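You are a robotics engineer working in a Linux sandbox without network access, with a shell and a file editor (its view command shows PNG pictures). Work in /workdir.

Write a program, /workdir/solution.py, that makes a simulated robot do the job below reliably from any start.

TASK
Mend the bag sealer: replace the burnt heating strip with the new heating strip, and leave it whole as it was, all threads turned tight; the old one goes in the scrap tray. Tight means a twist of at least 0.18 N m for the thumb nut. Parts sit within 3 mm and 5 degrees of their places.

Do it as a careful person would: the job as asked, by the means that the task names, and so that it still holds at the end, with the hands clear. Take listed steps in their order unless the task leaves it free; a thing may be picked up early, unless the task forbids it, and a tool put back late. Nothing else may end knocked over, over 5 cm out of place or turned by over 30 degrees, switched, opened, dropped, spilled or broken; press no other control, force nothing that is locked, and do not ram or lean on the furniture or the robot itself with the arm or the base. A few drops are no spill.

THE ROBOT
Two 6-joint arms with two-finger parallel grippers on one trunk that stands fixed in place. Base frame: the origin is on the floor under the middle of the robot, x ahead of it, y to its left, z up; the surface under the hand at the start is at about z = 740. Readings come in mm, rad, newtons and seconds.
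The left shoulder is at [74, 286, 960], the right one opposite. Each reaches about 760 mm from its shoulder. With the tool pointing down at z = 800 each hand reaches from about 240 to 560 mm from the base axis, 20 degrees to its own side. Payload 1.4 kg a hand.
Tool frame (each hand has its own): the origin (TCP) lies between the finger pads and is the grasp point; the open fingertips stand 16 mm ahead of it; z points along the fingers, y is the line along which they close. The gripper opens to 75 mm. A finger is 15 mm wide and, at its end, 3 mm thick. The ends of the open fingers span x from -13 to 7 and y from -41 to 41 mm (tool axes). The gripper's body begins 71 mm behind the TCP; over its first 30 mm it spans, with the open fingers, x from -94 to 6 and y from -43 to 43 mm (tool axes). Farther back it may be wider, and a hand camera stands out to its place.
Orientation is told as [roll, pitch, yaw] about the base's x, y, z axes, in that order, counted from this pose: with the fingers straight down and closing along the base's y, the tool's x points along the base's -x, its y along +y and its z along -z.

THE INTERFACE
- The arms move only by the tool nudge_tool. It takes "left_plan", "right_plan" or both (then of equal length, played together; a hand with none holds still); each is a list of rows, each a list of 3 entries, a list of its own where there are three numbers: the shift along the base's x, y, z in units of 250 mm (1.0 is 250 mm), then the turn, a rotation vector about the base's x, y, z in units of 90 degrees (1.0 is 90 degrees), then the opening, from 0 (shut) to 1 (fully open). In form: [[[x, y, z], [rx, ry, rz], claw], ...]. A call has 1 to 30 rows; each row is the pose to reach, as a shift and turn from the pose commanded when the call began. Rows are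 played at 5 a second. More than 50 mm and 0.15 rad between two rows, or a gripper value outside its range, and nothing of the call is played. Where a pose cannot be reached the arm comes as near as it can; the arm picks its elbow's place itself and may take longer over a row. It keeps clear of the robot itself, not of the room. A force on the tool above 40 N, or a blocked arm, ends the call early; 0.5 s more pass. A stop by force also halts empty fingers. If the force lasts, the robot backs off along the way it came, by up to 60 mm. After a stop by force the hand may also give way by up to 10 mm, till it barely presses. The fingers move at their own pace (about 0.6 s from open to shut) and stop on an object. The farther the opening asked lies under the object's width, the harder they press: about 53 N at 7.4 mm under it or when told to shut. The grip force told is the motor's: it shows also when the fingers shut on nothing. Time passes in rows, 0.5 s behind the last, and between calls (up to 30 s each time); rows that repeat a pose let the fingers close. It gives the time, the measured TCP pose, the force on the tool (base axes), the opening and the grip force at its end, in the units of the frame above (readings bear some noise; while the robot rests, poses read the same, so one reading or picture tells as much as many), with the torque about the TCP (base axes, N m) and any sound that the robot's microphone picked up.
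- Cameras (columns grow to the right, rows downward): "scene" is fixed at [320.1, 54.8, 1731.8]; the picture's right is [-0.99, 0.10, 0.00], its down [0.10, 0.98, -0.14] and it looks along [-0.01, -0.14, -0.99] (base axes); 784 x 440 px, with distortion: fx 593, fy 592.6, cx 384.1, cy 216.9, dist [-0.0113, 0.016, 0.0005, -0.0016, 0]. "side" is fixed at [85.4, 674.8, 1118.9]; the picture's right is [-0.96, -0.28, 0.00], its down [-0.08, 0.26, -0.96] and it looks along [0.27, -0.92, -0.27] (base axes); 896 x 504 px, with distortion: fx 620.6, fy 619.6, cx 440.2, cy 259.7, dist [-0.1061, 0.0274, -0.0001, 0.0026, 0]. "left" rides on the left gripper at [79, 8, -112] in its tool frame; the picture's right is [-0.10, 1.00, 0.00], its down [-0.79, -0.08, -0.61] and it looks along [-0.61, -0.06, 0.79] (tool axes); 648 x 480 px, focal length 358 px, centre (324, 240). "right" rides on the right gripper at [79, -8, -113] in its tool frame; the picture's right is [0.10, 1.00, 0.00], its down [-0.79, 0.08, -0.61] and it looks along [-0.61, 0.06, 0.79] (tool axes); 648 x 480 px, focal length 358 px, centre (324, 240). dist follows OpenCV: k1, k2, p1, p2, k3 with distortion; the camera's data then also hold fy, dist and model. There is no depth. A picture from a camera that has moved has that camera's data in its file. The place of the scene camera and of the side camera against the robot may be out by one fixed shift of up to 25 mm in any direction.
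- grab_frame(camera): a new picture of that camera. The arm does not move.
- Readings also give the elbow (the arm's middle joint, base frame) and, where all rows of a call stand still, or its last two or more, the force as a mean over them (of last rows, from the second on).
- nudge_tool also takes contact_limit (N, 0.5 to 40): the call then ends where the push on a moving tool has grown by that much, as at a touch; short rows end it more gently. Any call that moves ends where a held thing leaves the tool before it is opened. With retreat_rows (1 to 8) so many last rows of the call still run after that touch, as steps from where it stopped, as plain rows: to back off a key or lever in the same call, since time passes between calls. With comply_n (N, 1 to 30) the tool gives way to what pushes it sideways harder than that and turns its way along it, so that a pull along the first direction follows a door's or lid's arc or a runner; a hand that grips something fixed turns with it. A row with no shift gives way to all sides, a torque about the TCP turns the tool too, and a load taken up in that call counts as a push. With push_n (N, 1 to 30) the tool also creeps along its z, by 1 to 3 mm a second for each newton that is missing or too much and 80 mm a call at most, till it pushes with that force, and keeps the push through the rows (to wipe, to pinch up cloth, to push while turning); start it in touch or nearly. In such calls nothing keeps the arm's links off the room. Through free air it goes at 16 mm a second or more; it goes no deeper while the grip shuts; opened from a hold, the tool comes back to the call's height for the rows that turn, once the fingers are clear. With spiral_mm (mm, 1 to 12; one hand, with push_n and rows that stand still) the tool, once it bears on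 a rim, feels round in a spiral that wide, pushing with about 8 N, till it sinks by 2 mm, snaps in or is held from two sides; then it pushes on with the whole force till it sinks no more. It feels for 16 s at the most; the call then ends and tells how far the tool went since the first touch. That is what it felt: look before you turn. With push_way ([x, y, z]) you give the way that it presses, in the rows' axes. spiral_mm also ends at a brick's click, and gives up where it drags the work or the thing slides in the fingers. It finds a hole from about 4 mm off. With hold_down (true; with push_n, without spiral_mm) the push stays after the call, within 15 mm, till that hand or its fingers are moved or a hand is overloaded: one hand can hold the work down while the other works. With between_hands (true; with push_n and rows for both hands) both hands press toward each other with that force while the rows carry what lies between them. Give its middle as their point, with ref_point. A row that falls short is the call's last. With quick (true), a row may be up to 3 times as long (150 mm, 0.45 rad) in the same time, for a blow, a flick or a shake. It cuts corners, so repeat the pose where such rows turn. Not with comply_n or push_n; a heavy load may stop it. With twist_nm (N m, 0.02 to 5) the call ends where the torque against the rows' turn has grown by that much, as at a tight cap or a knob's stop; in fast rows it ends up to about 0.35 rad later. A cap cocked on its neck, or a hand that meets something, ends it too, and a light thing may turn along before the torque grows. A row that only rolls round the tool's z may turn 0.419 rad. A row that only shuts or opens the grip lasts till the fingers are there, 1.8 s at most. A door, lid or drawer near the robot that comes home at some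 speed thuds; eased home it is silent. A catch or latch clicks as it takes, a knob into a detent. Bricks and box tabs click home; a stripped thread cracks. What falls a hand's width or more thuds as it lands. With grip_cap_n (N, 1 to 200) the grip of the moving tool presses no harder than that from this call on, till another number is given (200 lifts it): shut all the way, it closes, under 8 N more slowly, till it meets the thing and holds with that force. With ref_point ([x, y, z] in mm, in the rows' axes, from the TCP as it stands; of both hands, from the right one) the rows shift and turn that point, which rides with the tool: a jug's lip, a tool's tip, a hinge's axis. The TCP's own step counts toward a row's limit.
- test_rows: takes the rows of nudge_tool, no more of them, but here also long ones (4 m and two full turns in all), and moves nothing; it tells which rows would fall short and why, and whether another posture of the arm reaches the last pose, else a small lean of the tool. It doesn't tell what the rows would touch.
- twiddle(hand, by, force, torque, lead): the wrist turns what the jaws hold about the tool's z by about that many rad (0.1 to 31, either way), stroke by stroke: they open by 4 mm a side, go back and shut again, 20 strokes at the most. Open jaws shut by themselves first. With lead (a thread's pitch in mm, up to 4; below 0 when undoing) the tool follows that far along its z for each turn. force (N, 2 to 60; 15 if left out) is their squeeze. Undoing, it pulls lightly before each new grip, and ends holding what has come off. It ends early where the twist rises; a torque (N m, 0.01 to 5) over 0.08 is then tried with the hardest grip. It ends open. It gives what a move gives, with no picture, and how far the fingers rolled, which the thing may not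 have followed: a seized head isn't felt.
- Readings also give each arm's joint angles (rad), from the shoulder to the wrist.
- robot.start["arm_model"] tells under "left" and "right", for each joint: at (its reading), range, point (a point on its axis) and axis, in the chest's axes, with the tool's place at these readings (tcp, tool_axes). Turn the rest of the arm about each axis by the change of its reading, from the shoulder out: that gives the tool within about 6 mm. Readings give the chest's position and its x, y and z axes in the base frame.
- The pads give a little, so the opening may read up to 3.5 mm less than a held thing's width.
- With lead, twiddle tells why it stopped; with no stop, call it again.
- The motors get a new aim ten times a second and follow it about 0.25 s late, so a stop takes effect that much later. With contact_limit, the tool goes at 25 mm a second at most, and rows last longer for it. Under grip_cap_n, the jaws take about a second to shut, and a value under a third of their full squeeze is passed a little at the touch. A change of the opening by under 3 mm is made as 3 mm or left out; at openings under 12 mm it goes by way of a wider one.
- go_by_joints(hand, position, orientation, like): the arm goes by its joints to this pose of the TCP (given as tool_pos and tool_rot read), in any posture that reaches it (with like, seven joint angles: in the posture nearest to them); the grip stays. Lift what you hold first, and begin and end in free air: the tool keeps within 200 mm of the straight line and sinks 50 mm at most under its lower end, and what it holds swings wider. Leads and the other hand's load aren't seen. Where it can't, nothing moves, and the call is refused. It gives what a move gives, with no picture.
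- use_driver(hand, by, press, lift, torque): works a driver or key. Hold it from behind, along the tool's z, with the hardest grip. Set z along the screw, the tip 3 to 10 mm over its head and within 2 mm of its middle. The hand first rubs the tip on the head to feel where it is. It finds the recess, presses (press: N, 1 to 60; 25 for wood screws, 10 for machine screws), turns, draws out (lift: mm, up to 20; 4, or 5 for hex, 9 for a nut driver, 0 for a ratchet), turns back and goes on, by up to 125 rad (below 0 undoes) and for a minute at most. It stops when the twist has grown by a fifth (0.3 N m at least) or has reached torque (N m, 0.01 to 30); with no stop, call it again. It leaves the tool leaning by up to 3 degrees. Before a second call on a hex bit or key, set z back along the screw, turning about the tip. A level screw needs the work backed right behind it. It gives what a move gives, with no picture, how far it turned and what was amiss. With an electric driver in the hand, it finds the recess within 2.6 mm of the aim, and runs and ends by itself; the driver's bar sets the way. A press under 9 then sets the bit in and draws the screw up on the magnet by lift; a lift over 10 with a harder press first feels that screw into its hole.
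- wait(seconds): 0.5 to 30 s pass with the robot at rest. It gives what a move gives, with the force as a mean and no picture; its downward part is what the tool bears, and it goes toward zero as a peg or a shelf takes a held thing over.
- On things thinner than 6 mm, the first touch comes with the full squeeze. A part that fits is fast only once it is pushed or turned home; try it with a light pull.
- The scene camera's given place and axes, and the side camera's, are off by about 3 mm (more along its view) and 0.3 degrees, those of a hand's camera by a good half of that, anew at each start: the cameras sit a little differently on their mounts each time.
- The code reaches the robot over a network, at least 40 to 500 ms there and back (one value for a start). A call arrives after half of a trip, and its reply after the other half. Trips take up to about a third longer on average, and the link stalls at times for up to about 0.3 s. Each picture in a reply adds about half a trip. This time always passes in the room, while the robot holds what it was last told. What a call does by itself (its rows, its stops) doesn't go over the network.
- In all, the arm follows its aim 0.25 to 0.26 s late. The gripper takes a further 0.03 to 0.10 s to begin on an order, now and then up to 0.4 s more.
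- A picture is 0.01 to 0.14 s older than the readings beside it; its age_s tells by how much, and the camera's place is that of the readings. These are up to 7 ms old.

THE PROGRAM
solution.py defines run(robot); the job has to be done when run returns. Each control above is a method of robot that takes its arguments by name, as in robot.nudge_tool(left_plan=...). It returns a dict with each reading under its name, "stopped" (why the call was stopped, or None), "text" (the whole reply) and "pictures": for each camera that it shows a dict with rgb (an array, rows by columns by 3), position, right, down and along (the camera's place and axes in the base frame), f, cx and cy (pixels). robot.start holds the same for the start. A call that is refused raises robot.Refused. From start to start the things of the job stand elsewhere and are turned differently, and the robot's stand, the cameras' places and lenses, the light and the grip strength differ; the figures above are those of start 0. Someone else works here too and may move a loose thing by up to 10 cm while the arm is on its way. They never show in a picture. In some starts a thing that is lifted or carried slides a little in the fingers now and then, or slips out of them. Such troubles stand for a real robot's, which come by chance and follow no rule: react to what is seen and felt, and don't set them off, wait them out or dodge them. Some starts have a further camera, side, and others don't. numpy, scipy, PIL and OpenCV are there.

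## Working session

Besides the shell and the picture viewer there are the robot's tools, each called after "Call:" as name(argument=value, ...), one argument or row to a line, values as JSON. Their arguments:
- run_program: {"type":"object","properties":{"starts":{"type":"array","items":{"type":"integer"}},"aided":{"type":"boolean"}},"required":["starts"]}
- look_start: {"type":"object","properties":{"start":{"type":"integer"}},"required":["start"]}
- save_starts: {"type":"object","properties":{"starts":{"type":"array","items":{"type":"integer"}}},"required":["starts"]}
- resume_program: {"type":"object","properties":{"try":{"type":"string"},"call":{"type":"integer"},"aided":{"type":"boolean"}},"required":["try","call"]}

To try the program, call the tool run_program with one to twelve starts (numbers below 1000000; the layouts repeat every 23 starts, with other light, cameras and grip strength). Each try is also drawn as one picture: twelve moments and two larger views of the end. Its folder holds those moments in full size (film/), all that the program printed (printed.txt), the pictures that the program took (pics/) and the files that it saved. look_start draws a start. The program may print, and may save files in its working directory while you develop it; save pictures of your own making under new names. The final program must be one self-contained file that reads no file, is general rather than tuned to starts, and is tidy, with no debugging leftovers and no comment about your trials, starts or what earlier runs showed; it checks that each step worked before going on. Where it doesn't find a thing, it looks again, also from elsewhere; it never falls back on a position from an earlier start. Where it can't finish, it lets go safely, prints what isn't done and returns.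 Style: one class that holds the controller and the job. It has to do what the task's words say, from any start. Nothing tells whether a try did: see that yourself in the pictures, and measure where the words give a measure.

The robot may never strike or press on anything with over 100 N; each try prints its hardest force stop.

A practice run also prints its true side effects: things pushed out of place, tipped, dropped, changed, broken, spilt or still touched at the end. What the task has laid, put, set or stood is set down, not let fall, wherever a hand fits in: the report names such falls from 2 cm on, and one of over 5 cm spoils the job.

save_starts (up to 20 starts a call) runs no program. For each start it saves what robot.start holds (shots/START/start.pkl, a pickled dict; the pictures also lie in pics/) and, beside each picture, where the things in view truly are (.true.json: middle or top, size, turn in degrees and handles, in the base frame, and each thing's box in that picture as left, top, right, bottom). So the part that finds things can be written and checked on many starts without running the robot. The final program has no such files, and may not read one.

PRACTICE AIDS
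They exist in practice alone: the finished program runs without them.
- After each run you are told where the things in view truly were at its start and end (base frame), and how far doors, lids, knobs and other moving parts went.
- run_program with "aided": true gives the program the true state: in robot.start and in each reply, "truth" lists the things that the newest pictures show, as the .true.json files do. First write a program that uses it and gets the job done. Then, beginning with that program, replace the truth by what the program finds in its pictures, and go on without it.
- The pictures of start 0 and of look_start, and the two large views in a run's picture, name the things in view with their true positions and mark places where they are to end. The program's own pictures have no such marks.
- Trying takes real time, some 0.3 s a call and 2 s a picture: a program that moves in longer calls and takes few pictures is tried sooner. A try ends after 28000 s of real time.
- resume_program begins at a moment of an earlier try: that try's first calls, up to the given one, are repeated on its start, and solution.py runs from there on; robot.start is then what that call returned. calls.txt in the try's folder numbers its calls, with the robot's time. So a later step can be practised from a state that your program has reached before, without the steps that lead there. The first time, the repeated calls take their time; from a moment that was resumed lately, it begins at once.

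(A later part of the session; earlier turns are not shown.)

```bash
cd /workdir; cat > summ.py <<'E'
import pickle,json,glob,numpy as np
for s in range(23):
    d=pickle.load(open(f'shots/{s}/start.pkl','rb'))
    th={}
    for f in glob.glob(f'shots/{s}/pics/*.true.json'):
        for t in json.load(open(f))['things']:
            if 'centre' in t: th[(t['name'],tuple(t['centre']))]=t
    print('== ',s,list(d['pictures'].keys()),'L',d['left_tool_pos'],'R',d['right_tool_pos'],'chest',d['chest position'],'scene',d['pictures']['scene']['position'],d['pictures']['scene']['f'],d['pictures']['scene']['rgb'].shape, d['pictures']['left']['f'])
    for k,t in sorted(th.items()):
        print('   ',t['name'],t['centre'],t.get('size'),t.get('yaw'),t.get('foot_top_z'),t.get('now',''))
E
python3 summ.py
```

```text
==  0 ['scene', 'right', 'left', 'side'] L [271.3, 34.6, 998.9] R [329.9, -218.1, 999.4] chest [-0.1, -0.0, 960.1] scene [ 320.1   54.8 1731.8] 593.0 (440, 784, 3) 358.2
    bag sealer [472.0, -126.0, 803.0] [320.0, 93.0, 126.0] -97.0 [740.0, 866.0] 
    bag sealer leaflet [674.0, -124.0, 873.0] [420.0, 193.0, 265.0] -91.0 [740.0, 1005.0] 
    burnt heating strip [480.0, -98.0, 821.0] [236.0, 14.0, 9.0] -97.0 [817.0, 826.0] 
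    new heating strip [277.0, -247.0, 748.0] [236.0, 14.0, 9.0] -95.0 [744.0, 753.0] 
    scrap tray [326.0, 146.0, 748.0] [320.0, 110.0, 16.0] 174.0 [740.0, 756.0] 
    sealer arm [441.0, -398.0, 958.0] None None None 140.0
    spares tray [256.0, -241.0, 748.0] [320.0, 110.0, 16.0] -101.0 [740.0, 756.0] 
    strip cover [480.0, -98.0, 823.0] [246.0, 24.0, 11.0] -97.0 [818.0, 829.0] 
    thumb nut [466.0, -206.0, 836.0] [26.0, 26.0, 14.0] -97.0 [829.0, 843.0] 
    thumb nut [493.0, 9.0, 836.0] [26.0, 26.0, 14.0] -97.0 [829.0, 843.0] 
==  1 ['scene', 'right', 'left', 'side'] L [258.6, 87.6, 999.6] R [303.4, -137.8, 999.4] chest [0.0, -0.0, 960.1] scene [ 646.1   58.8 1778. ] 542.3 (440, 784, 3) 358.2
    bag sealer [468.0, -73.0, 803.0] [320.0, 93.0, 126.0] -99.0 [740.0, 866.0] 
    bag sealer leaflet [723.0, -102.0, 873.0] [420.0, 193.0, 265.0] -79.0 [740.0, 1005.0] 
    new heating strip [283.0, -43.0, 748.0] [236.0, 14.0, 9.0] 107.0 [744.0, 753.0] 
    scrap tray [383.0, 282.0, 748.0] [320.0, 110.0, 16.0] -174.0 [740.0, 756.0] 
    sealer arm [431.0, -345.0, 958.0] None None None 140.0
    spares tray [295.0, -78.0, 748.0] [320.0, 110.0, 16.0] -86.0 [740.0, 756.0] 
    strip cover [476.0, -46.0, 823.0] [246.0, 24.0, 11.0] -99.0 [818.0, 829.0] 
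    thumb nut [460.0, -153.0, 836.0] [26.0, 26.0, 14.0] -99.0 [829.0, 843.0] 
    thumb nut [493.0, 60.0, 836.0] [26.0, 26.0, 14.0] -99.0 [829.0, 843.0] 
==  2 ['scene', 'right', 'left', 'side'] L [263.5, 72.5, 999.7] R [302.2, -140.0, 999.7] chest [0.0, -0.0, 960.0] scene [ 382.5  126.8 2083.6] 593.0 (440, 784, 3) 358.2
    bag sealer [446.0, -79.0, 803.0] [320.0, 93.0, 126.0] -88.0 [740.0, 866.0] 
    bag sealer leaflet [673.0, -18.0, 873.0] [420.0, 193.0, 265.0] -95.0 [740.0, 1005.0] 
    burnt heating strip [449.0, -51.0, 821.0] [236.0, 14.0, 9.0] -88.0 [817.0, 826.0] 
    new heating strip [237.0, -75.0, 748.0] [236.0, 14.0, 9.0] -92.0 [744.0, 753.0] 
    scrap tray [366.0, 228.0, 748.0] [320.0, 110.0, 16.0] -161.0 [740.0, 756.0] 
    sealer arm [461.0, -353.0, 958.0] None None None 140.0
    spares tray [232.0, -75.0, 748.0] [320.0, 110.0, 16.0] -92.0 [740.0, 756.0] 
    strip cover [449.0, -51.0, 823.0] [246.0, 24.0, 11.0] -88.0 [818.0, 829.0] 
    thumb nut [445.0, 57.0, 836.0] [26.0, 26.0, 14.0] -88.0 [829.0, 843.0] 
    thumb nut [454.0, -159.0, 836.0] [26.0, 26.0, 14.0] -88.0 [829.0, 843.0] 
==  3 ['scene', 'right', 'left', 'side'] L [312.6, 118.0, 999.8] R [323.6, -227.9, 999.3] chest [0.0, 0.1, 959.9] scene [ 106.    99.  1718.3] 551.7 (440, 784, 3) 358.2
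    bag sealer [467.0, -121.0, 803.0] [320.0, 93.0, 126.0] -98.0 [740.0, 866.0] 
    bag sealer leaflet [672.0, -107.0, 873.0] [420.0, 193.0, 265.0] -93.0 [740.0, 1005.0] 
    burnt heating strip [475.0, -94.0, 821.0] [236.0, 14.0, 9.0] -98.0 [817.0, 826.0] 
    new heating strip [275.0, -66.0, 748.0] [236.0, 14.0, 9.0] -90.0 [744.0, 753.0] 
    scrap tray [377.0, 194.0, 748.0] [320.0, 110.0, 16.0] 180.0 [740.0, 756.0] 
    sealer arm [432.0, -393.0, 958.0] None None None 140.0
    spares tray [270.0, -66.0, 748.0] [320.0, 110.0, 16.0] -90.0 [740.0, 756.0] 
    strip cover [475.0, -94.0, 823.0] [246.0, 24.0, 11.0] -98.0 [818.0, 829.0] 
    thumb nut [460.0, -201.0, 836.0] [26.0, 26.0, 14.0] -98.0 [829.0, 843.0] 
    thumb nut [490.0, 13.0, 836.0] [26.0, 26.0, 14.0] -98.0 [829.0, 843.0] 
==  4 ['scene', 'right', 'left', 'side'] L [253.5, 103.1, 1023.6] R [302.4, -142.8, 999.3] chest [0.1, 0.1, 960.1] scene [ 595.   123.4 1676.2] 450.8 (440, 784, 3) 358.2
    bag sealer [442.0, -47.0, 803.0] [320.0, 93.0, 126.0] -97.0 [740.0, 866.0] 
    new heating strip [243.0, -80.0, 748.0] [236.0, 14.0, 9.0] 88.0 [744.0, 753.0] 
    scrap tray [344.0, 268.0, 748.0] [320.0, 110.0, 16.0] 178.0 [740.0, 756.0] 
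    sealer arm [410.0, -319.0, 958.0] None None None 140.0
    spares tray [248.0, -53.0, 748.0] [320.0, 110.0, 16.0] -90.0 [740.0, 756.0] 
    strip cover [450.0, -20.0, 823.0] [246.0, 24.0, 11.0] -97.0 [818.0, 829.0] 
    thumb nut [436.0, -127.0, 836.0] [26.0, 26.0, 14.0] -97.0 [829.0, 843.0] 
    thumb nut [463.0, 87.0, 836.0] [26.0, 26.0, 14.0] -97.0 [829.0, 843.0] 
==  5 ['scene', 'right', 'left', 'side'] L [293.7, 159.0, 999.8] R [255.3, -93.6, 999.8] chest [0.1, 0.1, 960.0] scene [ 385.3  115.3 2104. ] 588.7 (440, 784, 3) 358.2
    bag sealer [445.0, -44.0, 803.0] [320.0, 93.0, 126.0] -89.0 [740.0, 866.0] 
    bag sealer leaflet [671.0, -83.0, 873.0] [420.0, 193.0, 265.0] -106.0 [740.0, 1005.0] 
    burnt heating strip [449.0, -16.0, 821.0] [236.0, 14.0, 9.0] -89.0 [817.0, 826.0] 
    new heating strip [221.0, -89.0, 748.0] [236.0, 14.0, 9.0] 93.0 [744.0, 753.0] 
    scrap tray [391.0, 277.0, 748.0] [320.0, 110.0, 16.0] 177.0 [740.0, 756.0] 
    sealer arm [454.0, -318.0, 958.0] None None None 140.0
    spares tray [245.0, -61.0, 748.0] [320.0, 110.0, 16.0] -99.0 [740.0, 756.0] 
    strip cover [449.0, -16.0, 823.0] [246.0, 24.0, 11.0] -89.0 [818.0, 829.0] 
    thumb nut [447.0, 92.0, 836.0] [26.0, 26.0, 14.0] -89.0 [829.0, 843.0] 
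    thumb nut [451.0, -124.0, 836.0] [26.0, 26.0, 14.0] -89.0 [829.0, 843.0] 
==  6 ['scene', 'right', 'left', 'side'] L [259.3, 89.0, 999.7] R [320.8, -230.0, 999.5] chest [-0.2, -0.2, 959.9] scene [ 233.4  176.6 1729.9] 530.7 (440, 784, 3) 358.2
    bag sealer [460.0, -120.0, 803.0] [320.0, 93.0, 126.0] -104.0 [740.0, 866.0] 
    bag sealer leaflet [722.0, -174.0, 873.0] [420.0, 193.0, 265.0] -100.0 [740.0, 1005.0] 
    burnt heating strip [471.0, -94.0, 821.0] [236.0, 14.0, 9.0] -104.0 [817.0, 826.0] 
    new heating strip [254.0, -145.0, 748.0] [236.0, 14.0, 9.0] 95.0 [744.0, 753.0] 
    scrap tray [438.0, 143.0, 748.0] [320.0, 110.0, 16.0] -180.0 [740.0, 756.0] 
    sealer arm [397.0, -387.0, 958.0] None None None 140.0
    spares tray [281.0, -122.0, 748.0] [320.0, 110.0, 16.0] -84.0 [740.0, 756.0] 
    strip cover [471.0, -94.0, 823.0] [246.0, 24.0, 11.0] -104.0 [818.0, 829.0] 
    thumb nut [445.0, -199.0, 836.0] [26.0, 26.0, 14.0] -104.0 [829.0, 843.0] 
    thumb nut [497.0, 11.0, 836.0] [26.0, 26.0, 14.0] -104.0 [829.0, 843.0] 
==  7 ['scene', 'right', 'left', 'side'] L [271.1, 33.7, 1000.1] R [304.2, -252.2, 999.7] chest [0.1, 0.1, 960.1] scene [ 123.   -52.3 1747.2] 493.5 (440, 784, 3) 358.2
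    bag sealer [441.0, -194.0, 803.0] [320.0, 93.0, 126.0] -113.0 [740.0, 866.0] 
    bag sealer leaflet [674.0, -147.0, 873.0] [420.0, 193.0, 265.0] -93.0 [740.0, 1005.0] 
    new heating strip [246.0, -168.0, 748.0] [236.0, 14.0, 9.0] -89.0 [744.0, 753.0] 
    scrap tray [364.0, 136.0, 748.0] [320.0, 110.0, 16.0] -165.0 [740.0, 756.0] 
    sealer arm [339.0, -449.0, 958.0] None None None 140.0
    spares tray [241.0, -168.0, 748.0] [320.0, 110.0, 16.0] -89.0 [740.0, 756.0] 
    strip cover [456.0, -170.0, 823.0] [246.0, 24.0, 11.0] -113.0 [818.0, 829.0] 
    thumb nut [414.0, -270.0, 836.0] [26.0, 26.0, 14.0] -113.0 [829.0, 843.0] 
    thumb nut [497.0, -70.0, 836.0] [26.0, 26.0, 14.0] -113.0 [829.0, 843.0] 
==  8 ['scene', 'right', 'left', 'side'] L [258.4, 90.9, 994.2] R [298.8, -152.3, 1000.8] chest [-0.0, -0.1, 960.0] scene [ 416.8  118.3 2149.9] 593.0 (440, 784, 3) 358.2
    bag sealer [466.0, -62.0, 803.0] [320.0, 93.0, 126.0] -75.0 [740.0, 866.0] 
    new heating strip [288.0, -2.0, 748.0] [236.0, 14.0, 9.0] -88.0 [744.0, 753.0] 
    scrap tray [383.0, 276.0, 748.0] [320.0, 110.0, 16.0] -176.0 [740.0, 756.0] 
    sealer arm [539.0, -327.0, 958.0] None None None 140.0
    spares tray [284.0, -27.0, 748.0] [320.0, 110.0, 16.0] -97.0 [740.0, 756.0] 
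    strip cover [462.0, -34.0, 823.0] [246.0, 24.0, 11.0] -75.0 [818.0, 829.0] 
    thumb nut [435.0, 70.0, 836.0] [26.0, 26.0, 14.0] -75.0 [829.0, 843.0] 
    thumb nut [490.0, -139.0, 836.0] [26.0, 26.0, 14.0] -75.0 [829.0, 843.0] 
==  9 ['scene', 'right', 'left', 'side'] L [269.9, 42.1, 999.8] R [282.7, -177.5, 999.5] chest [0.1, -0.1, 960.1] scene [ 439.5   94.6 1762.5] 570.1 (440, 784, 3) 358.2
    bag sealer [434.0, -133.0, 803.0] [320.0, 93.0, 126.0] -99.0 [740.0, 866.0] 
    bag sealer leaflet [676.0, -97.0, 873.0] [420.0, 193.0, 265.0] -81.0 [740.0, 1005.0] 
    new heating strip [178.0, -143.0, 744.0] [236.0, 14.0, 9.0] 90.0 [740.0, 749.0] 
    scrap tray [326.0, 144.0, 748.0] [320.0, 110.0, 16.0] -178.0 [740.0, 756.0] 
    sealer arm [394.0, -405.0, 958.0] None None None 140.0
    spares tray [271.0, -161.0, 748.0] [320.0, 110.0, 16.0] -92.0 [740.0, 756.0] 
    strip cover [443.0, -106.0, 823.0] [246.0, 24.0, 11.0] -99.0 [818.0, 829.0] 
    thumb nut [425.0, -213.0, 836.0] [26.0, 26.0, 14.0] -99.0 [829.0, 843.0] 
    thumb nut [460.0, 0.0, 836.0] [26.0, 26.0, 14.0] -99.0 [829.0, 843.0] 
==  10 ['scene', 'right', 'left', 'side'] L [271.1, 38.5, 999.9] R [312.2, -241.0, 999.6] chest [0.1, -0.1, 959.9] scene [ 207.2   86.8 1727.1] 567.9 (440, 784, 3) 358.2
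    bag sealer [485.0, -179.0, 803.0] [320.0, 93.0, 126.0] -87.0 [740.0, 866.0] 
    burnt heating strip [488.0, -151.0, 821.0] [236.0, 14.0, 9.0] -87.0 [817.0, 826.0] 
    new heating strip [309.0, -178.0, 748.0] [236.0, 14.0, 9.0] 107.0 [744.0, 753.0] 
    scrap tray [379.0, 182.0, 748.0] [320.0, 110.0, 16.0] 171.0 [740.0, 756.0] 
    sealer arm [503.0, -453.0, 958.0] None None None 140.0
    spares tray [307.0, -145.0, 748.0] [320.0, 110.0, 16.0] -93.0 [740.0, 756.0] 
    strip cover [488.0, -151.0, 823.0] [246.0, 24.0, 11.0] -87.0 [818.0, 829.0] 
    thumb nut [482.0, -43.0, 836.0] [26.0, 26.0, 14.0] -87.0 [829.0, 843.0] 
    thumb nut [493.0, -259.0, 836.0] [26.0, 26.0, 14.0] -87.0 [829.0, 843.0] 
==  11 ['scene', 'right', 'left', 'side'] L [268.6, 49.8, 999.8] R [318.7, -235.0, 999.5] chest [-0.0, -0.1, 960.1] scene [ 534.   -57.8 1733.5] 465.3 (440, 784, 3) 358.2
    bag sealer [445.0, -112.0, 803.0] [320.0, 93.0, 126.0] -69.0 [740.0, 866.0] 
    bag sealer leaflet [674.0, -106.0, 873.0] [420.0, 193.0, 265.0] -87.0 [740.0, 1005.0] 
    new heating strip [243.0, -209.0, 748.0] [236.0, 14.0, 9.0] -86.0 [744.0, 753.0] 
    scrap tray [337.0, 185.0, 748.0] [320.0, 110.0, 16.0] 168.0 [740.0, 756.0] 
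    sealer arm [549.0, -366.0, 958.0] None None None 140.0
    spares tray [238.0, -210.0, 748.0] [320.0, 110.0, 16.0] -86.0 [740.0, 756.0] 
    strip cover [438.0, -85.0, 823.0] [246.0, 24.0, 11.0] -69.0 [818.0, 829.0] 
    thumb nut [399.0, 16.0, 836.0] [26.0, 26.0, 14.0] -69.0 [829.0, 843.0] 
    thumb nut [478.0, -185.0, 836.0] [26.0, 26.0, 14.0] -69.0 [829.0, 843.0] 
==  12 ['scene', 'right', 'left', 'side'] L [266.9, 60.8, 1000.0] R [285.7, -172.3, 999.4] chest [0.1, -0.1, 959.9] scene [ 622.3  108.3 1721. ] 529.9 (440, 784, 3) 358.2
    bag sealer [423.0, -94.0, 803.0] [320.0, 93.0, 126.0] -104.0 [740.0, 866.0] 
    bag sealer leaflet [678.0, -103.0, 873.0] [420.0, 193.0, 265.0] -77.0 [740.0, 1005.0] 
    new heating strip [257.0, -114.0, 748.0] [236.0, 14.0, 9.0] -92.0 [744.0, 753.0] 
    scrap tray [339.0, 177.0, 748.0] [320.0, 110.0, 16.0] 179.0 [740.0, 756.0] 
    sealer arm [362.0, -362.0, 958.0] None None None 140.0
    spares tray [246.0, -123.0, 748.0] [320.0, 110.0, 16.0] -83.0 [740.0, 756.0] 
    strip cover [434.0, -68.0, 823.0] [246.0, 24.0, 11.0] -104.0 [818.0, 829.0] 
    thumb nut [408.0, -173.0, 836.0] [26.0, 26.0, 14.0] -104.0 [829.0, 843.0] 
    thumb nut [460.0, 37.0, 836.0] [26.0, 26.0, 14.0] -104.0 [829.0, 843.0] 
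==  13 ['scene', 'right', 'left', 'side'] L [268.7, 49.2, 1000.0] R [293.1, -156.3, 999.8] chest [-0.2, -0.1, 960.1] scene [ 293.5   79.2 1785.4] 544.8 (440, 784, 3) 358.2
    bag sealer [473.0, -109.0, 803.0] [320.0, 93.0, 126.0] -80.0 [740.0, 866.0] 
    bag sealer leaflet [676.0, -152.0, 873.0] [420.0, 193.0, 265.0] -87.0 [740.0, 1005.0] 
    new heating strip [254.0, -210.0, 748.0] [236.0, 14.0, 9.0] -85.0 [744.0, 753.0] 
    scrap tray [385.0, 193.0, 748.0] [320.0, 110.0, 16.0] -175.0 [740.0, 756.0] 
    sealer arm [523.0, -379.0, 958.0] None None None 140.0
    spares tray [249.0, -211.0, 748.0] [320.0, 110.0, 16.0] -85.0 [740.0, 756.0] 
    strip cover [472.0, -81.0, 823.0] [246.0, 24.0, 11.0] -80.0 [818.0, 829.0] 
    thumb nut [454.0, 26.0, 836.0] [26.0, 26.0, 14.0] -80.0 [829.0, 843.0] 
    thumb nut [490.0, -187.0, 836.0] [26.0, 26.0, 14.0] -80.0 [829.0, 843.0] 
==  14 ['scene', 'right', 'left', 'side'] L [261.1, 82.0, 1027.4] R [330.7, -214.9, 999.3] chest [0.1, -0.2, 960.0] scene [ 216.7  139.6 1761.5] 467.8 (440, 784, 3) 358.2
    bag sealer [502.0, -123.0, 803.0] [320.0, 93.0, 126.0] -110.0 [740.0, 866.0] 
    new heating strip [325.0, -65.0, 748.0] [236.0, 14.0, 9.0] -87.0 [744.0, 753.0] 
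    scrap tray [406.0, 271.0, 748.0] [320.0, 110.0, 16.0] 169.0 [740.0, 756.0] 
    sealer arm [410.0, -382.0, 958.0] None None None 140.0
    spares tray [320.0, -65.0, 748.0] [320.0, 110.0, 16.0] -87.0 [740.0, 756.0] 
    strip cover [516.0, -98.0, 823.0] [246.0, 24.0, 11.0] -110.0 [818.0, 829.0] 
    thumb nut [478.0, -200.0, 836.0] [26.0, 26.0, 14.0] -110.0 [829.0, 843.0] 
    thumb nut [553.0, 3.0, 836.0] [26.0, 26.0, 14.0] -110.0 [829.0, 843.0] 
==  15 ['scene', 'right', 'left', 'side'] L [271.9, 7.4, 1000.1] R [327.2, -224.7, 999.6] chest [0.0, 0.0, 960.0] scene [ 534.9   86.  2092.6] 593.0 (440, 784, 3) 358.2
    bag sealer [415.0, -167.0, 803.0] [320.0, 93.0, 126.0] -99.0 [740.0, 866.0] 
    bag sealer leaflet [676.0, -120.0, 873.0] [420.0, 193.0, 265.0] -87.0 [740.0, 1005.0] 
    new heating strip [257.0, -173.0, 748.0] [236.0, 14.0, 9.0] -89.0 [744.0, 753.0] 
    scrap tray [341.0, 165.0, 748.0] [320.0, 110.0, 16.0] -161.0 [740.0, 756.0] 
    sealer arm [376.0, -438.0, 958.0] None None None 140.0
    spares tray [252.0, -173.0, 748.0] [320.0, 110.0, 16.0] -89.0 [740.0, 756.0] 
    strip cover [423.0, -140.0, 823.0] [246.0, 24.0, 11.0] -99.0 [818.0, 829.0] 
    thumb nut [406.0, -246.0, 836.0] [26.0, 26.0, 14.0] -99.0 [829.0, 843.0] 
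    thumb nut [440.0, -33.0, 836.0] [26.0, 26.0, 14.0] -99.0 [829.0, 843.0] 
==  16 ['scene', 'right', 'left', 'side'] L [263.7, 71.7, 999.6] R [306.7, -248.3, 999.4] chest [0.2, 0.1, 959.8] scene [  90.4 -104.3 1701.4] 467.7 (440, 784, 3) 358.2
    bag sealer [443.0, -125.0, 803.0] [320.0, 93.0, 126.0] -69.0 [740.0, 866.0] 
    bag sealer leaflet [679.0, -91.0, 873.0] [420.0, 193.0, 265.0] -95.0 [740.0, 1005.0] 
    new heating strip [261.0, -130.0, 748.0] [236.0, 14.0, 9.0] -85.0 [744.0, 753.0] 
    scrap tray [338.0, 145.0, 748.0] [320.0, 110.0, 16.0] -172.0 [740.0, 756.0] 
    sealer arm [545.0, -380.0, 958.0] None None None 140.0
    spares tray [256.0, -131.0, 748.0] [320.0, 110.0, 16.0] -85.0 [740.0, 756.0] 
    strip cover [437.0, -98.0, 823.0] [246.0, 24.0, 11.0] -69.0 [818.0, 829.0] 
    thumb nut [399.0, 3.0, 836.0] [26.0, 26.0, 14.0] -69.0 [829.0, 843.0] 
    thumb nut [476.0, -199.0, 836.0] [26.0, 26.0, 14.0] -69.0 [829.0, 843.0] 
==  17 ['scene', 'right', 'left', 'side'] L [288.7, 166.4, 999.5] R [270.4, -448.1, 1019.1] chest [-0.1, -0.1, 959.9] scene [ 183.3 -213.  1780.1] 526.1 (440, 784, 3) 358.2
    bag sealer [445.0, -23.0, 803.0] [320.0, 93.0, 126.0] -84.0 [740.0, 866.0] 
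    new heating strip [267.0, -30.0, 748.0] [236.0, 14.0, 9.0] 94.0 [744.0, 753.0] 
    scrap tray [461.0, 255.0, 748.0] [320.0, 110.0, 16.0] 172.0 [740.0, 756.0] 
    sealer arm [479.0, -295.0, 958.0] None None None 140.0
    spares tray [298.0, 2.0, 748.0] [320.0, 110.0, 16.0] -90.0 [740.0, 756.0] 
    strip cover [445.0, 6.0, 823.0] [246.0, 24.0, 11.0] -84.0 [818.0, 829.0] 
    thumb nut [433.0, 113.0, 836.0] [26.0, 26.0, 14.0] -84.0 [829.0, 843.0] 
    thumb nut [457.0, -102.0, 836.0] [26.0, 26.0, 14.0] -84.0 [829.0, 843.0] 
==  18 ['scene', 'right', 'left', 'side'] L [271.0, 29.2, 1000.2] R [270.3, -288.9, 999.6] chest [0.1, 0.1, 960.2] scene [ 120.8 -106.4 1731.7] 458.2 (440, 784, 3) 358.2
    bag sealer [451.0, -224.0, 803.0] [320.0, 93.0, 126.0] -82.0 [740.0, 866.0] 
    burnt heating strip [451.0, -196.0, 821.0] [236.0, 14.0, 9.0] -82.0 [817.0, 826.0] 
    new heating strip [240.0, -113.0, 748.0] [236.0, 14.0, 9.0] -82.0 [744.0, 753.0] 
    scrap tray [336.0, 150.0, 748.0] [320.0, 110.0, 16.0] -177.0 [740.0, 756.0] 
    sealer arm [494.0, -495.0, 958.0] None None None 140.0
    spares tray [235.0, -114.0, 748.0] [320.0, 110.0, 16.0] -82.0 [740.0, 756.0] 
    strip cover [451.0, -196.0, 823.0] [246.0, 24.0, 11.0] -82.0 [818.0, 829.0] 
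    thumb nut [436.0, -89.0, 836.0] [26.0, 26.0, 14.0] -82.0 [829.0, 843.0] 
    thumb nut [467.0, -303.0, 836.0] [26.0, 26.0, 14.0] -82.0 [829.0, 843.0] 
==  19 ['scene', 'right', 'left', 'side'] L [271.4, 21.1, 1000.2] R [302.1, -255.0, 999.6] chest [-0.0, -0.0, 959.9] scene [ 367.7  150.2 1723.6] 522.4 (440, 784, 3) 358.2
    bag sealer [460.0, -228.0, 803.0] [320.0, 93.0, 126.0] -100.0 [740.0, 866.0] 
    bag sealer leaflet [677.0, -177.0, 873.0] [420.0, 193.0, 265.0] -92.0 [740.0, 1005.0] 
    burnt heating strip [469.0, -201.0, 821.0] [236.0, 14.0, 9.0] -100.0 [817.0, 826.0] 
    new heating strip [221.0, -241.0, 748.0] [236.0, 14.0, 9.0] -91.0 [744.0, 753.0] 
    scrap tray [361.0, 126.0, 748.0] [320.0, 110.0, 16.0] -174.0 [740.0, 756.0] 
    sealer arm [418.0, -499.0, 958.0] None None None 140.0
    spares tray [246.0, -206.0, 748.0] [320.0, 110.0, 16.0] -101.0 [740.0, 756.0] 
    strip cover [469.0, -201.0, 823.0] [246.0, 24.0, 11.0] -100.0 [818.0, 829.0] 
    thumb nut [451.0, -308.0, 836.0] [26.0, 26.0, 14.0] -100.0 [829.0, 843.0] 
    thumb nut [487.0, -95.0, 836.0] [26.0, 26.0, 14.0] -100.0 [829.0, 843.0] 
==  20 ['scene', 'right', 'left', 'side'] L [269.2, 49.1, 1000.1] R [303.1, -252.2, 999.7] chest [0.1, 0.1, 959.8] scene [ 209.4   50.3 1736.1] 440.3 (440, 784, 3) 358.2
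    bag sealer [531.0, -188.0, 803.0] [320.0, 93.0, 126.0] -92.0 [740.0, 866.0] 
    new heating strip [346.0, -244.0, 748.0] [236.0, 14.0, 9.0] 82.0 [744.0, 753.0] 
    scrap tray [433.0, 180.0, 748.0] [320.0, 110.0, 16.0] 162.0 [740.0, 756.0] 
    sealer arm [525.0, -462.0, 958.0] None None None 140.0
    spares tray [350.0, -227.0, 748.0] [320.0, 110.0, 16.0] -102.0 [740.0, 756.0] 
    strip cover [536.0, -160.0, 823.0] [246.0, 24.0, 11.0] -92.0 [818.0, 829.0] 
    thumb nut [532.0, -268.0, 836.0] [26.0, 26.0, 14.0] -92.0 [829.0, 843.0] 
    thumb nut [540.0, -52.0, 836.0] [26.0, 26.0, 14.0] -92.0 [829.0, 843.0] 
==  21 ['scene', 'right', 'left', 'side'] L [260.5, 83.1, 999.7] R [290.5, -168.1, 999.9] chest [0.0, 0.0, 960.0] scene [ 254.4  192.7 1706.2] 544.2 (440, 784, 3) 358.2
    bag sealer [487.0, -99.0, 803.0] [320.0, 93.0, 126.0] -82.0 [740.0, 866.0] 
    bag sealer leaflet [672.0, -124.0, 873.0] [420.0, 193.0, 265.0] -89.0 [740.0, 1005.0] 
    new heating strip [270.0, -209.0, 748.0] [236.0, 14.0, 9.0] -94.0 [744.0, 753.0] 
    scrap tray [347.0, 146.0, 748.0] [320.0, 110.0, 16.0] 180.0 [740.0, 756.0] 
    sealer arm [529.0, -370.0, 958.0] None None None 140.0
    spares tray [249.0, -181.0, 748.0] [320.0, 110.0, 16.0] -80.0 [740.0, 756.0] 
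    strip cover [487.0, -71.0, 823.0] [246.0, 24.0, 11.0] -82.0 [818.0, 829.0] 
    thumb nut [472.0, 36.0, 836.0] [26.0, 26.0, 14.0] -82.0 [829.0, 843.0] 
    thumb nut [502.0, -177.0, 836.0] [26.0, 26.0, 14.0] -82.0 [829.0, 843.0] 
==  22 ['scene', 'right', 'left', 'side'] L [303.4, 138.7, 999.7] R [257.1, -464.1, 1024.9] chest [-0.1, 0.1, 959.8] scene [  80.  -292.1 1778.1] 593.0 (440, 784, 3) 358.2
    bag sealer [478.0, -62.0, 803.0] [320.0, 93.0, 126.0] -90.0 [740.0, 866.0] 
    bag sealer leaflet [674.0, 7.0, 873.0] [420.0, 193.0, 265.0] -93.0 [740.0, 1005.0] 
    burnt heating strip [482.0, -34.0, 821.0] [236.0, 14.0, 9.0] -90.0 [817.0, 826.0] 
    new heating strip [248.0, -108.0, 748.0] [236.0, 14.0, 9.0] -100.0 [744.0, 753.0] 
    scrap tray [338.0, 276.0, 748.0] [320.0, 110.0, 16.0] -171.0 [740.0, 756.0] 
    sealer arm [481.0, -336.0, 958.0] None None None 140.0
    spares tray [243.0, -107.0, 748.0] [320.0, 110.0, 16.0] -100.0 [740.0, 756.0] 
    strip cover [482.0, -34.0, 823.0] [246.0, 24.0, 11.0] -90.0 [818.0, 829.0] 
    thumb nut [482.0, -142.0, 836.0] [26.0, 26.0, 14.0] -90.0 [829.0, 843.0] 
    thumb nut [483.0, 74.0, 836.0] [26.0, 26.0, 14.0] -90.0 [829.0, 843.0] 
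```

```bash
cd /workdir; mkdir -p v; cat > mont.py <<'E'
import sys,cv2,numpy as np
def mont(files,cols,out,scale=1.0):
    ims=[cv2.imread(f) if isinstance(f,str) else f for f in files]
    h=max(i.shape[0] for i in ims); w=max(i.shape[1] for i in ims)
    rows=(len(ims)+cols-1)//cols
    M=np.zeros((rows*h,cols*w,3),np.uint8)
    for k,i in enumerate(ims):
        M[k//cols*h:k//cols*h+i.shape[0],k%cols*w:k%cols*w+i.shape[1]]=i
    if scale!=1: M=cv2.resize(M,None,fx=scale,fy=scale,interpolation=cv2.INTER_AREA if scale<1 else cv2.INTER_CUBIC)
    cv2.imwrite(out,M)
if __name__=='__main__':
    mont(sys.argv[4:],int(sys.argv[2]),sys.argv[1],float(sys.argv[3]))
E
python3 mont.py v/a.png 3 0.75 $(for i in 0 1 2 3 4 5 6 7 8 9 10 11; do echo shots/$i/pics/000_scene.png; done)
python3 mont.py v/b.png 3 0.75 $(for i in 12 13 14 15 16 17 18 19 20 21 22; do echo shots/$i/pics/000_scene.png; done)
python3 -c "
import cv2
a=cv2.imread('shots/0/pics/000_scene.png')[20:370,20:450]
a=cv2.rotate(a,cv2.ROTATE_90_CLOCKWISE)
cv2.imwrite('v/c.png',cv2.resize(a,None,fx=3,fy=3,interpolation=cv2.INTER_CUBIC))
"
```

```text
(no output)
```

View /workdir/v/a.png

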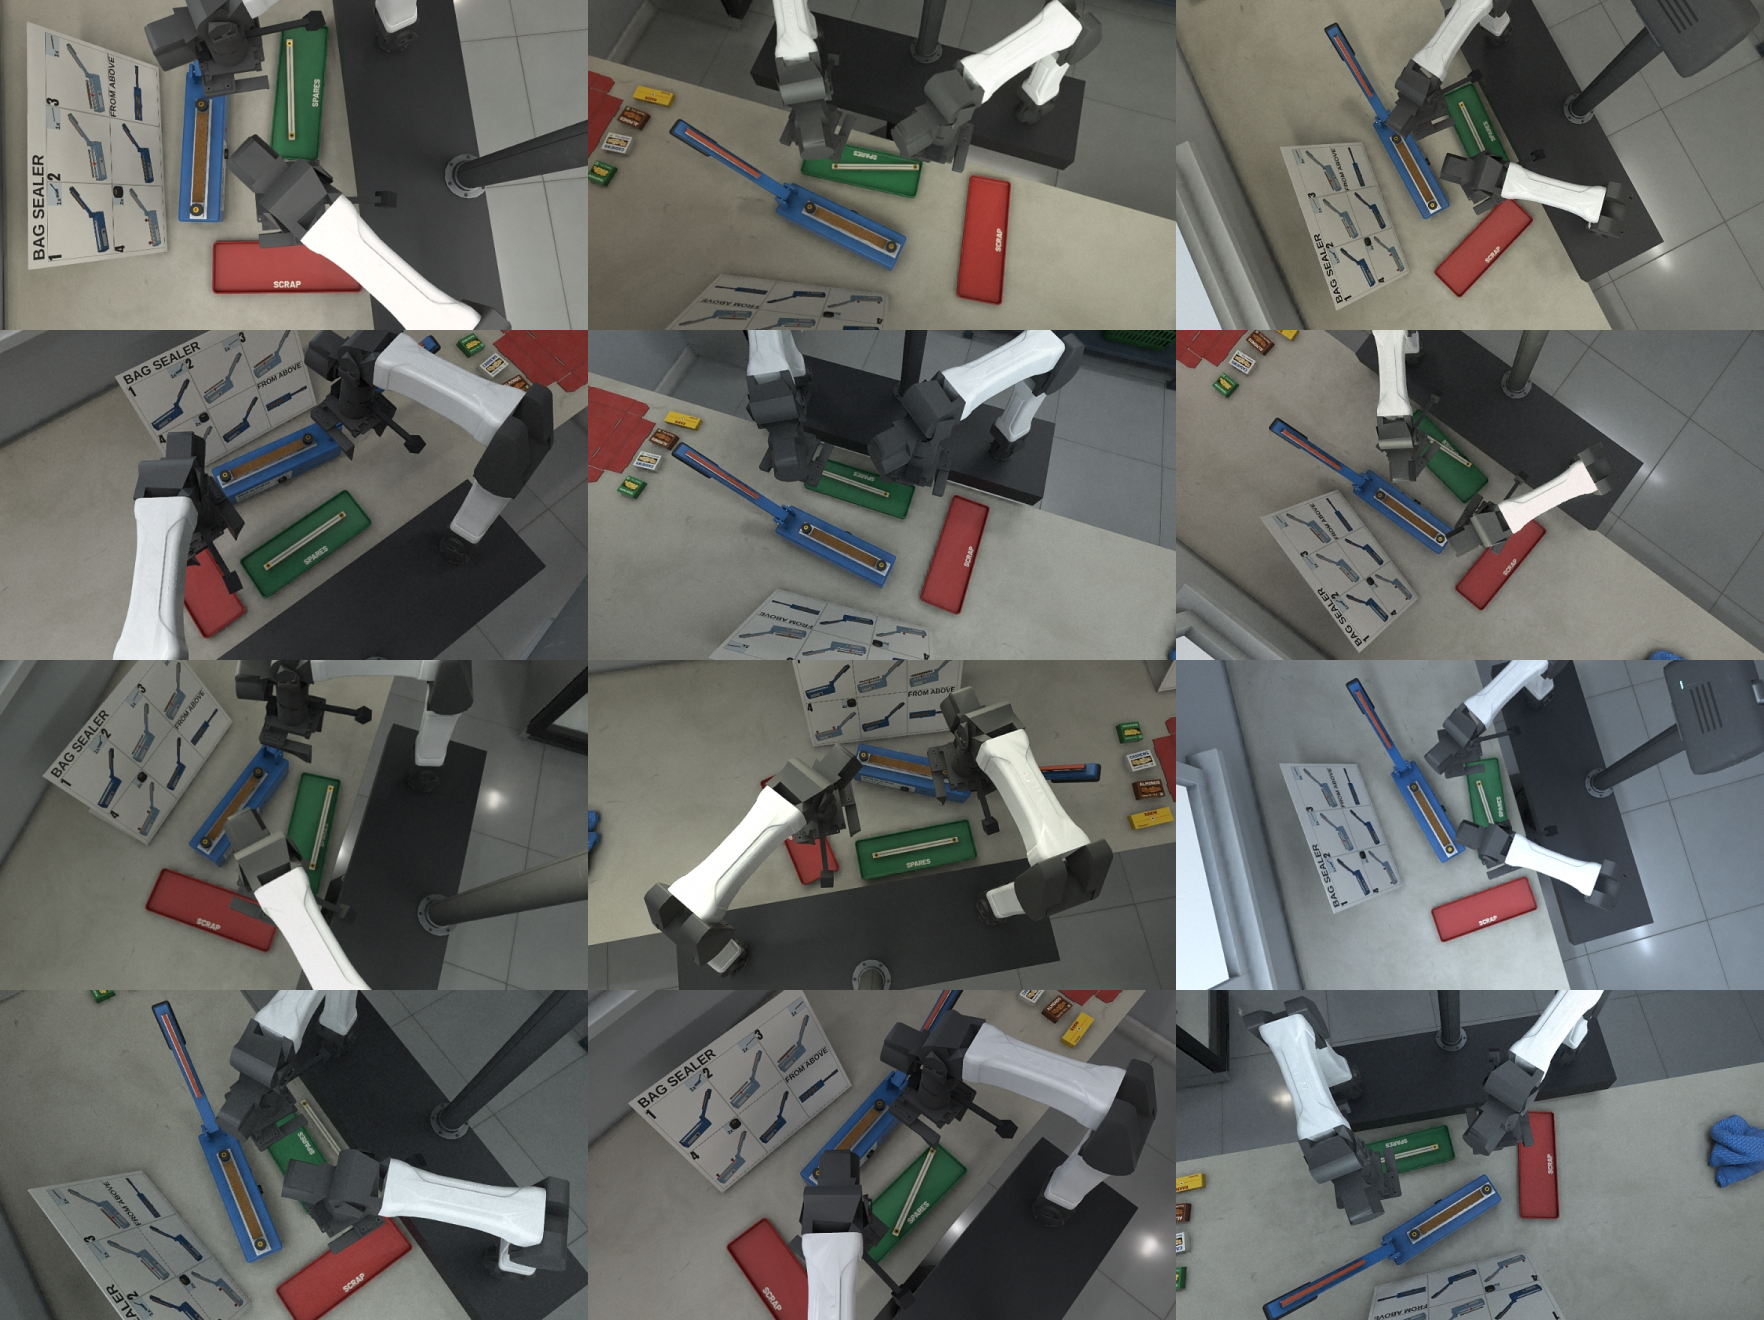

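View /workdir/v/b.png

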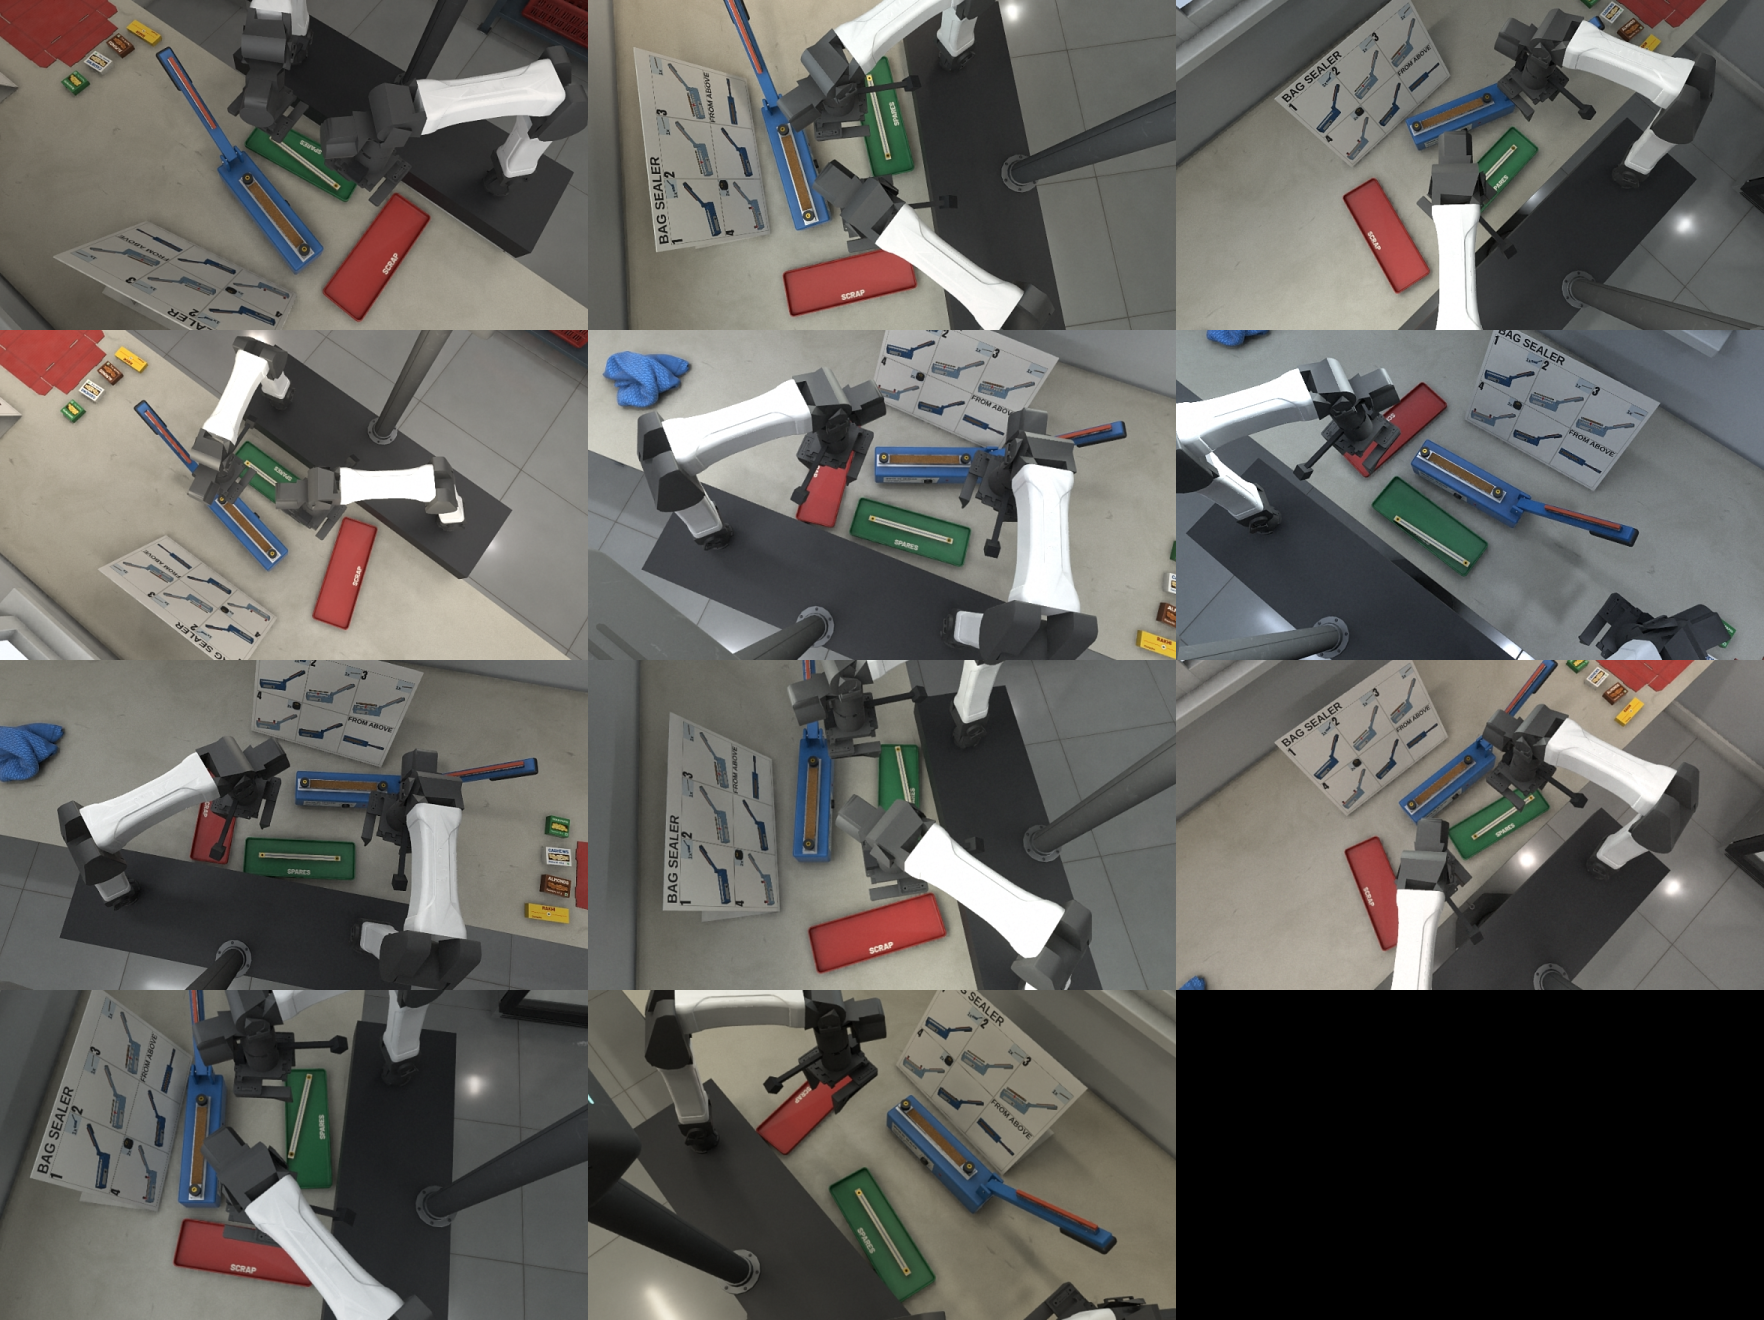

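View /workdir/v/c.png

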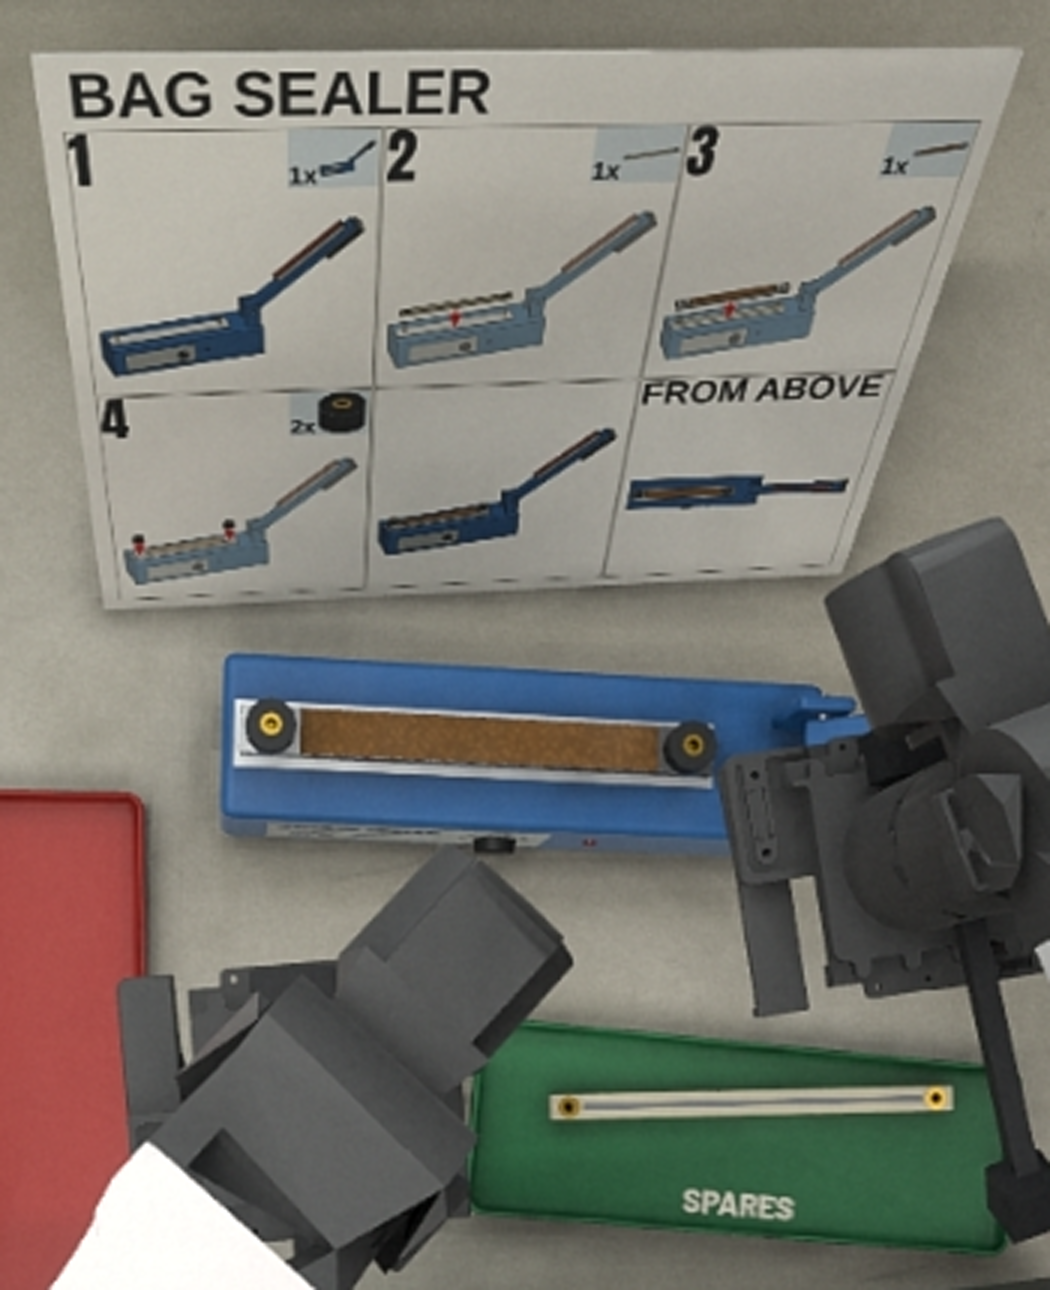

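```bash
cd /workdir; cat > kin.py <<'E'
import pickle,json,glob,numpy as np
from scipy.spatial.transform import Rotation as Rot
from scipy.optimize import least_squares
def truth(s):
    th={}
    for f in glob.glob(f'shots/{s}/pics/*.true.json'):
        for t in json.load(open(f))['things']:
            if 'centre' in t: th[(t['name'],tuple(t['centre']))]=t
    return list(th.values())
def fk(m,q):
    R=np.eye(3);t=np.zeros(3)
    for a,p,q0,qi in zip(m['axis'],m['point'],m['at'],q):
        a=np.array(a,float);p=np.array(p,float)
        if not a.any(): continue
        Ri=Rot.from_rotvec(a/np.linalg.norm(a)*(qi-q0)).as_matrix()
        t=t+R@(p-Ri@p);R=R@Ri
    return R@np.array(m['tcp'])+t+[0,0,960],R@np.array(m['tool_axes']).T
if __name__=='__main__':
    d=pickle.load(open('shots/0/start.pkl','rb'))
    m=d['arm_model']['right']
    P=np.array(m['point'])
    print(np.linalg.norm(P[3]-P[1]),np.linalg.norm(P[4]-P[3]))
    for q in ([0,0,0,1.57,1.57,1.57,0],[0,1.3,0,0.25,1.57,1.57,0],[0,1.3,0,0.035,1.57,1.57,0]):
        print(q,*[np.round(x,2).tolist() for x in fk(m,q)])
    for s in range(23):
        T=truth(s)
        n=sorted([t['centre'] for t in T if t['name']=='thumb nut'],key=lambda c:c[1])
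        c=[t['centre'] for t in T if t['name']=='strip cover'][0]
        st=[t['centre'] for t in T if t['name']=='new heating strip'][0]
        sc=[t['centre'] for t in T if t['name']=='scrap tray'][0]
        f=lambda p:'%3d/%3d'%(np.hypot(p[0]-60,p[1]-300),np.hypot(p[0]-60,p[1]+300))
        print(s,'L/R  rear',f(n[0]),'front',f(n[1]),'cover',f(c),'new',f(st),'scrap',f(sc))
E
python3 kin.py
```

```text
264.014355670293 252.2373881881907
[0, 0, 0, 1.57, 1.57, 1.57, 0] [281.35, -299.89, 1043.78] [[-1.0, -0.0, 0.0], [-0.0, 1.0, 0.0], [-0.0, 0.0, -1.0]]
[0, 1.3, 0, 0.25, 1.57, 1.57, 0] [539.32, -299.87, 854.47] [[-1.0, -0.0, 0.02], [-0.0, 1.0, 0.0], [-0.02, 0.0, -1.0]]
[0, 1.3, 0, 0.035, 1.57, 1.57, 0] [572.19, -299.87, 902.26] [[-0.97, -0.0, 0.23], [-0.0, 1.0, 0.0], [-0.23, 0.0, -0.97]]
0 L/R  rear 648/416 front 521/531 cover 578/466 new 588/223 scrap 307/519
1 L/R  rear 604/426 front 495/563 cover 541/487 new 409/340 scrap 323/665
2 L/R  rear 604/418 front 455/525 cover 523/461 new 414/286 scrap 314/610
3 L/R  rear 641/412 front 516/531 cover 572/463 new 424/317 scrap 334/586
4 L/R  rear 568/413 front 455/558 cover 504/480 new 421/286 scrap 285/635
5 L/R  rear 576/428 front 439/550 cover 501/481 new 421/265 scrap 331/665
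6 L/R  rear 630/398 front 523/536 cover 569/459 new 485/248 scrap 409/582
7 L/R  rear 670/355 front 572/493 cover 614/416 new 503/228 scrap 345/531
8 L/R  rear 614/459 front 439/526 cover 522/482 new 378/375 scrap 323/660
9 L/R  rear 629/375 front 500/500 cover 558/429 new 458/196 scrap 308/517
10 L/R  rear 707/434 front 543/494 cover 621/453 new 538/277 scrap 340/578
11 L/R  rear 640/433 front 442/463 cover 539/434 new 540/204 scrap 299/558
12 L/R  rear 587/370 front 478/523 cover 524/440 new 458/270 scrap 304/552
13 L/R  rear 649/444 front 479/511 cover 561/466 new 545/213 scrap 342/590
14 L/R  rear 651/429 front 575/578 cover 605/498 new 451/354 scrap 347/667
15 L/R  rear 646/350 front 505/464 cover 570/396 new 512/234 scrap 311/543
16 L/R  rear 649/428 front 450/454 cover 548/427 new 474/263 scrap 318/524
17 L/R  rear 564/443 front 417/556 cover 484/491 new 389/340 scrap 403/684
18 L/R  rear 727/407 front 541/431 cover 631/404 new 450/259 scrap 314/527
19 L/R  rear 722/391 front 581/473 cover 646/420 new 564/171 scrap 347/521
20 L/R  rear 738/473 front 595/540 cover 661/496 new 614/291 scrap 391/607
21 L/R  rear 650/458 front 489/531 cover 565/484 new 550/228 scrap 325/530
22 L/R  rear 611/450 front 479/564 cover 538/498 new 449/268 scrap 279/639
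```

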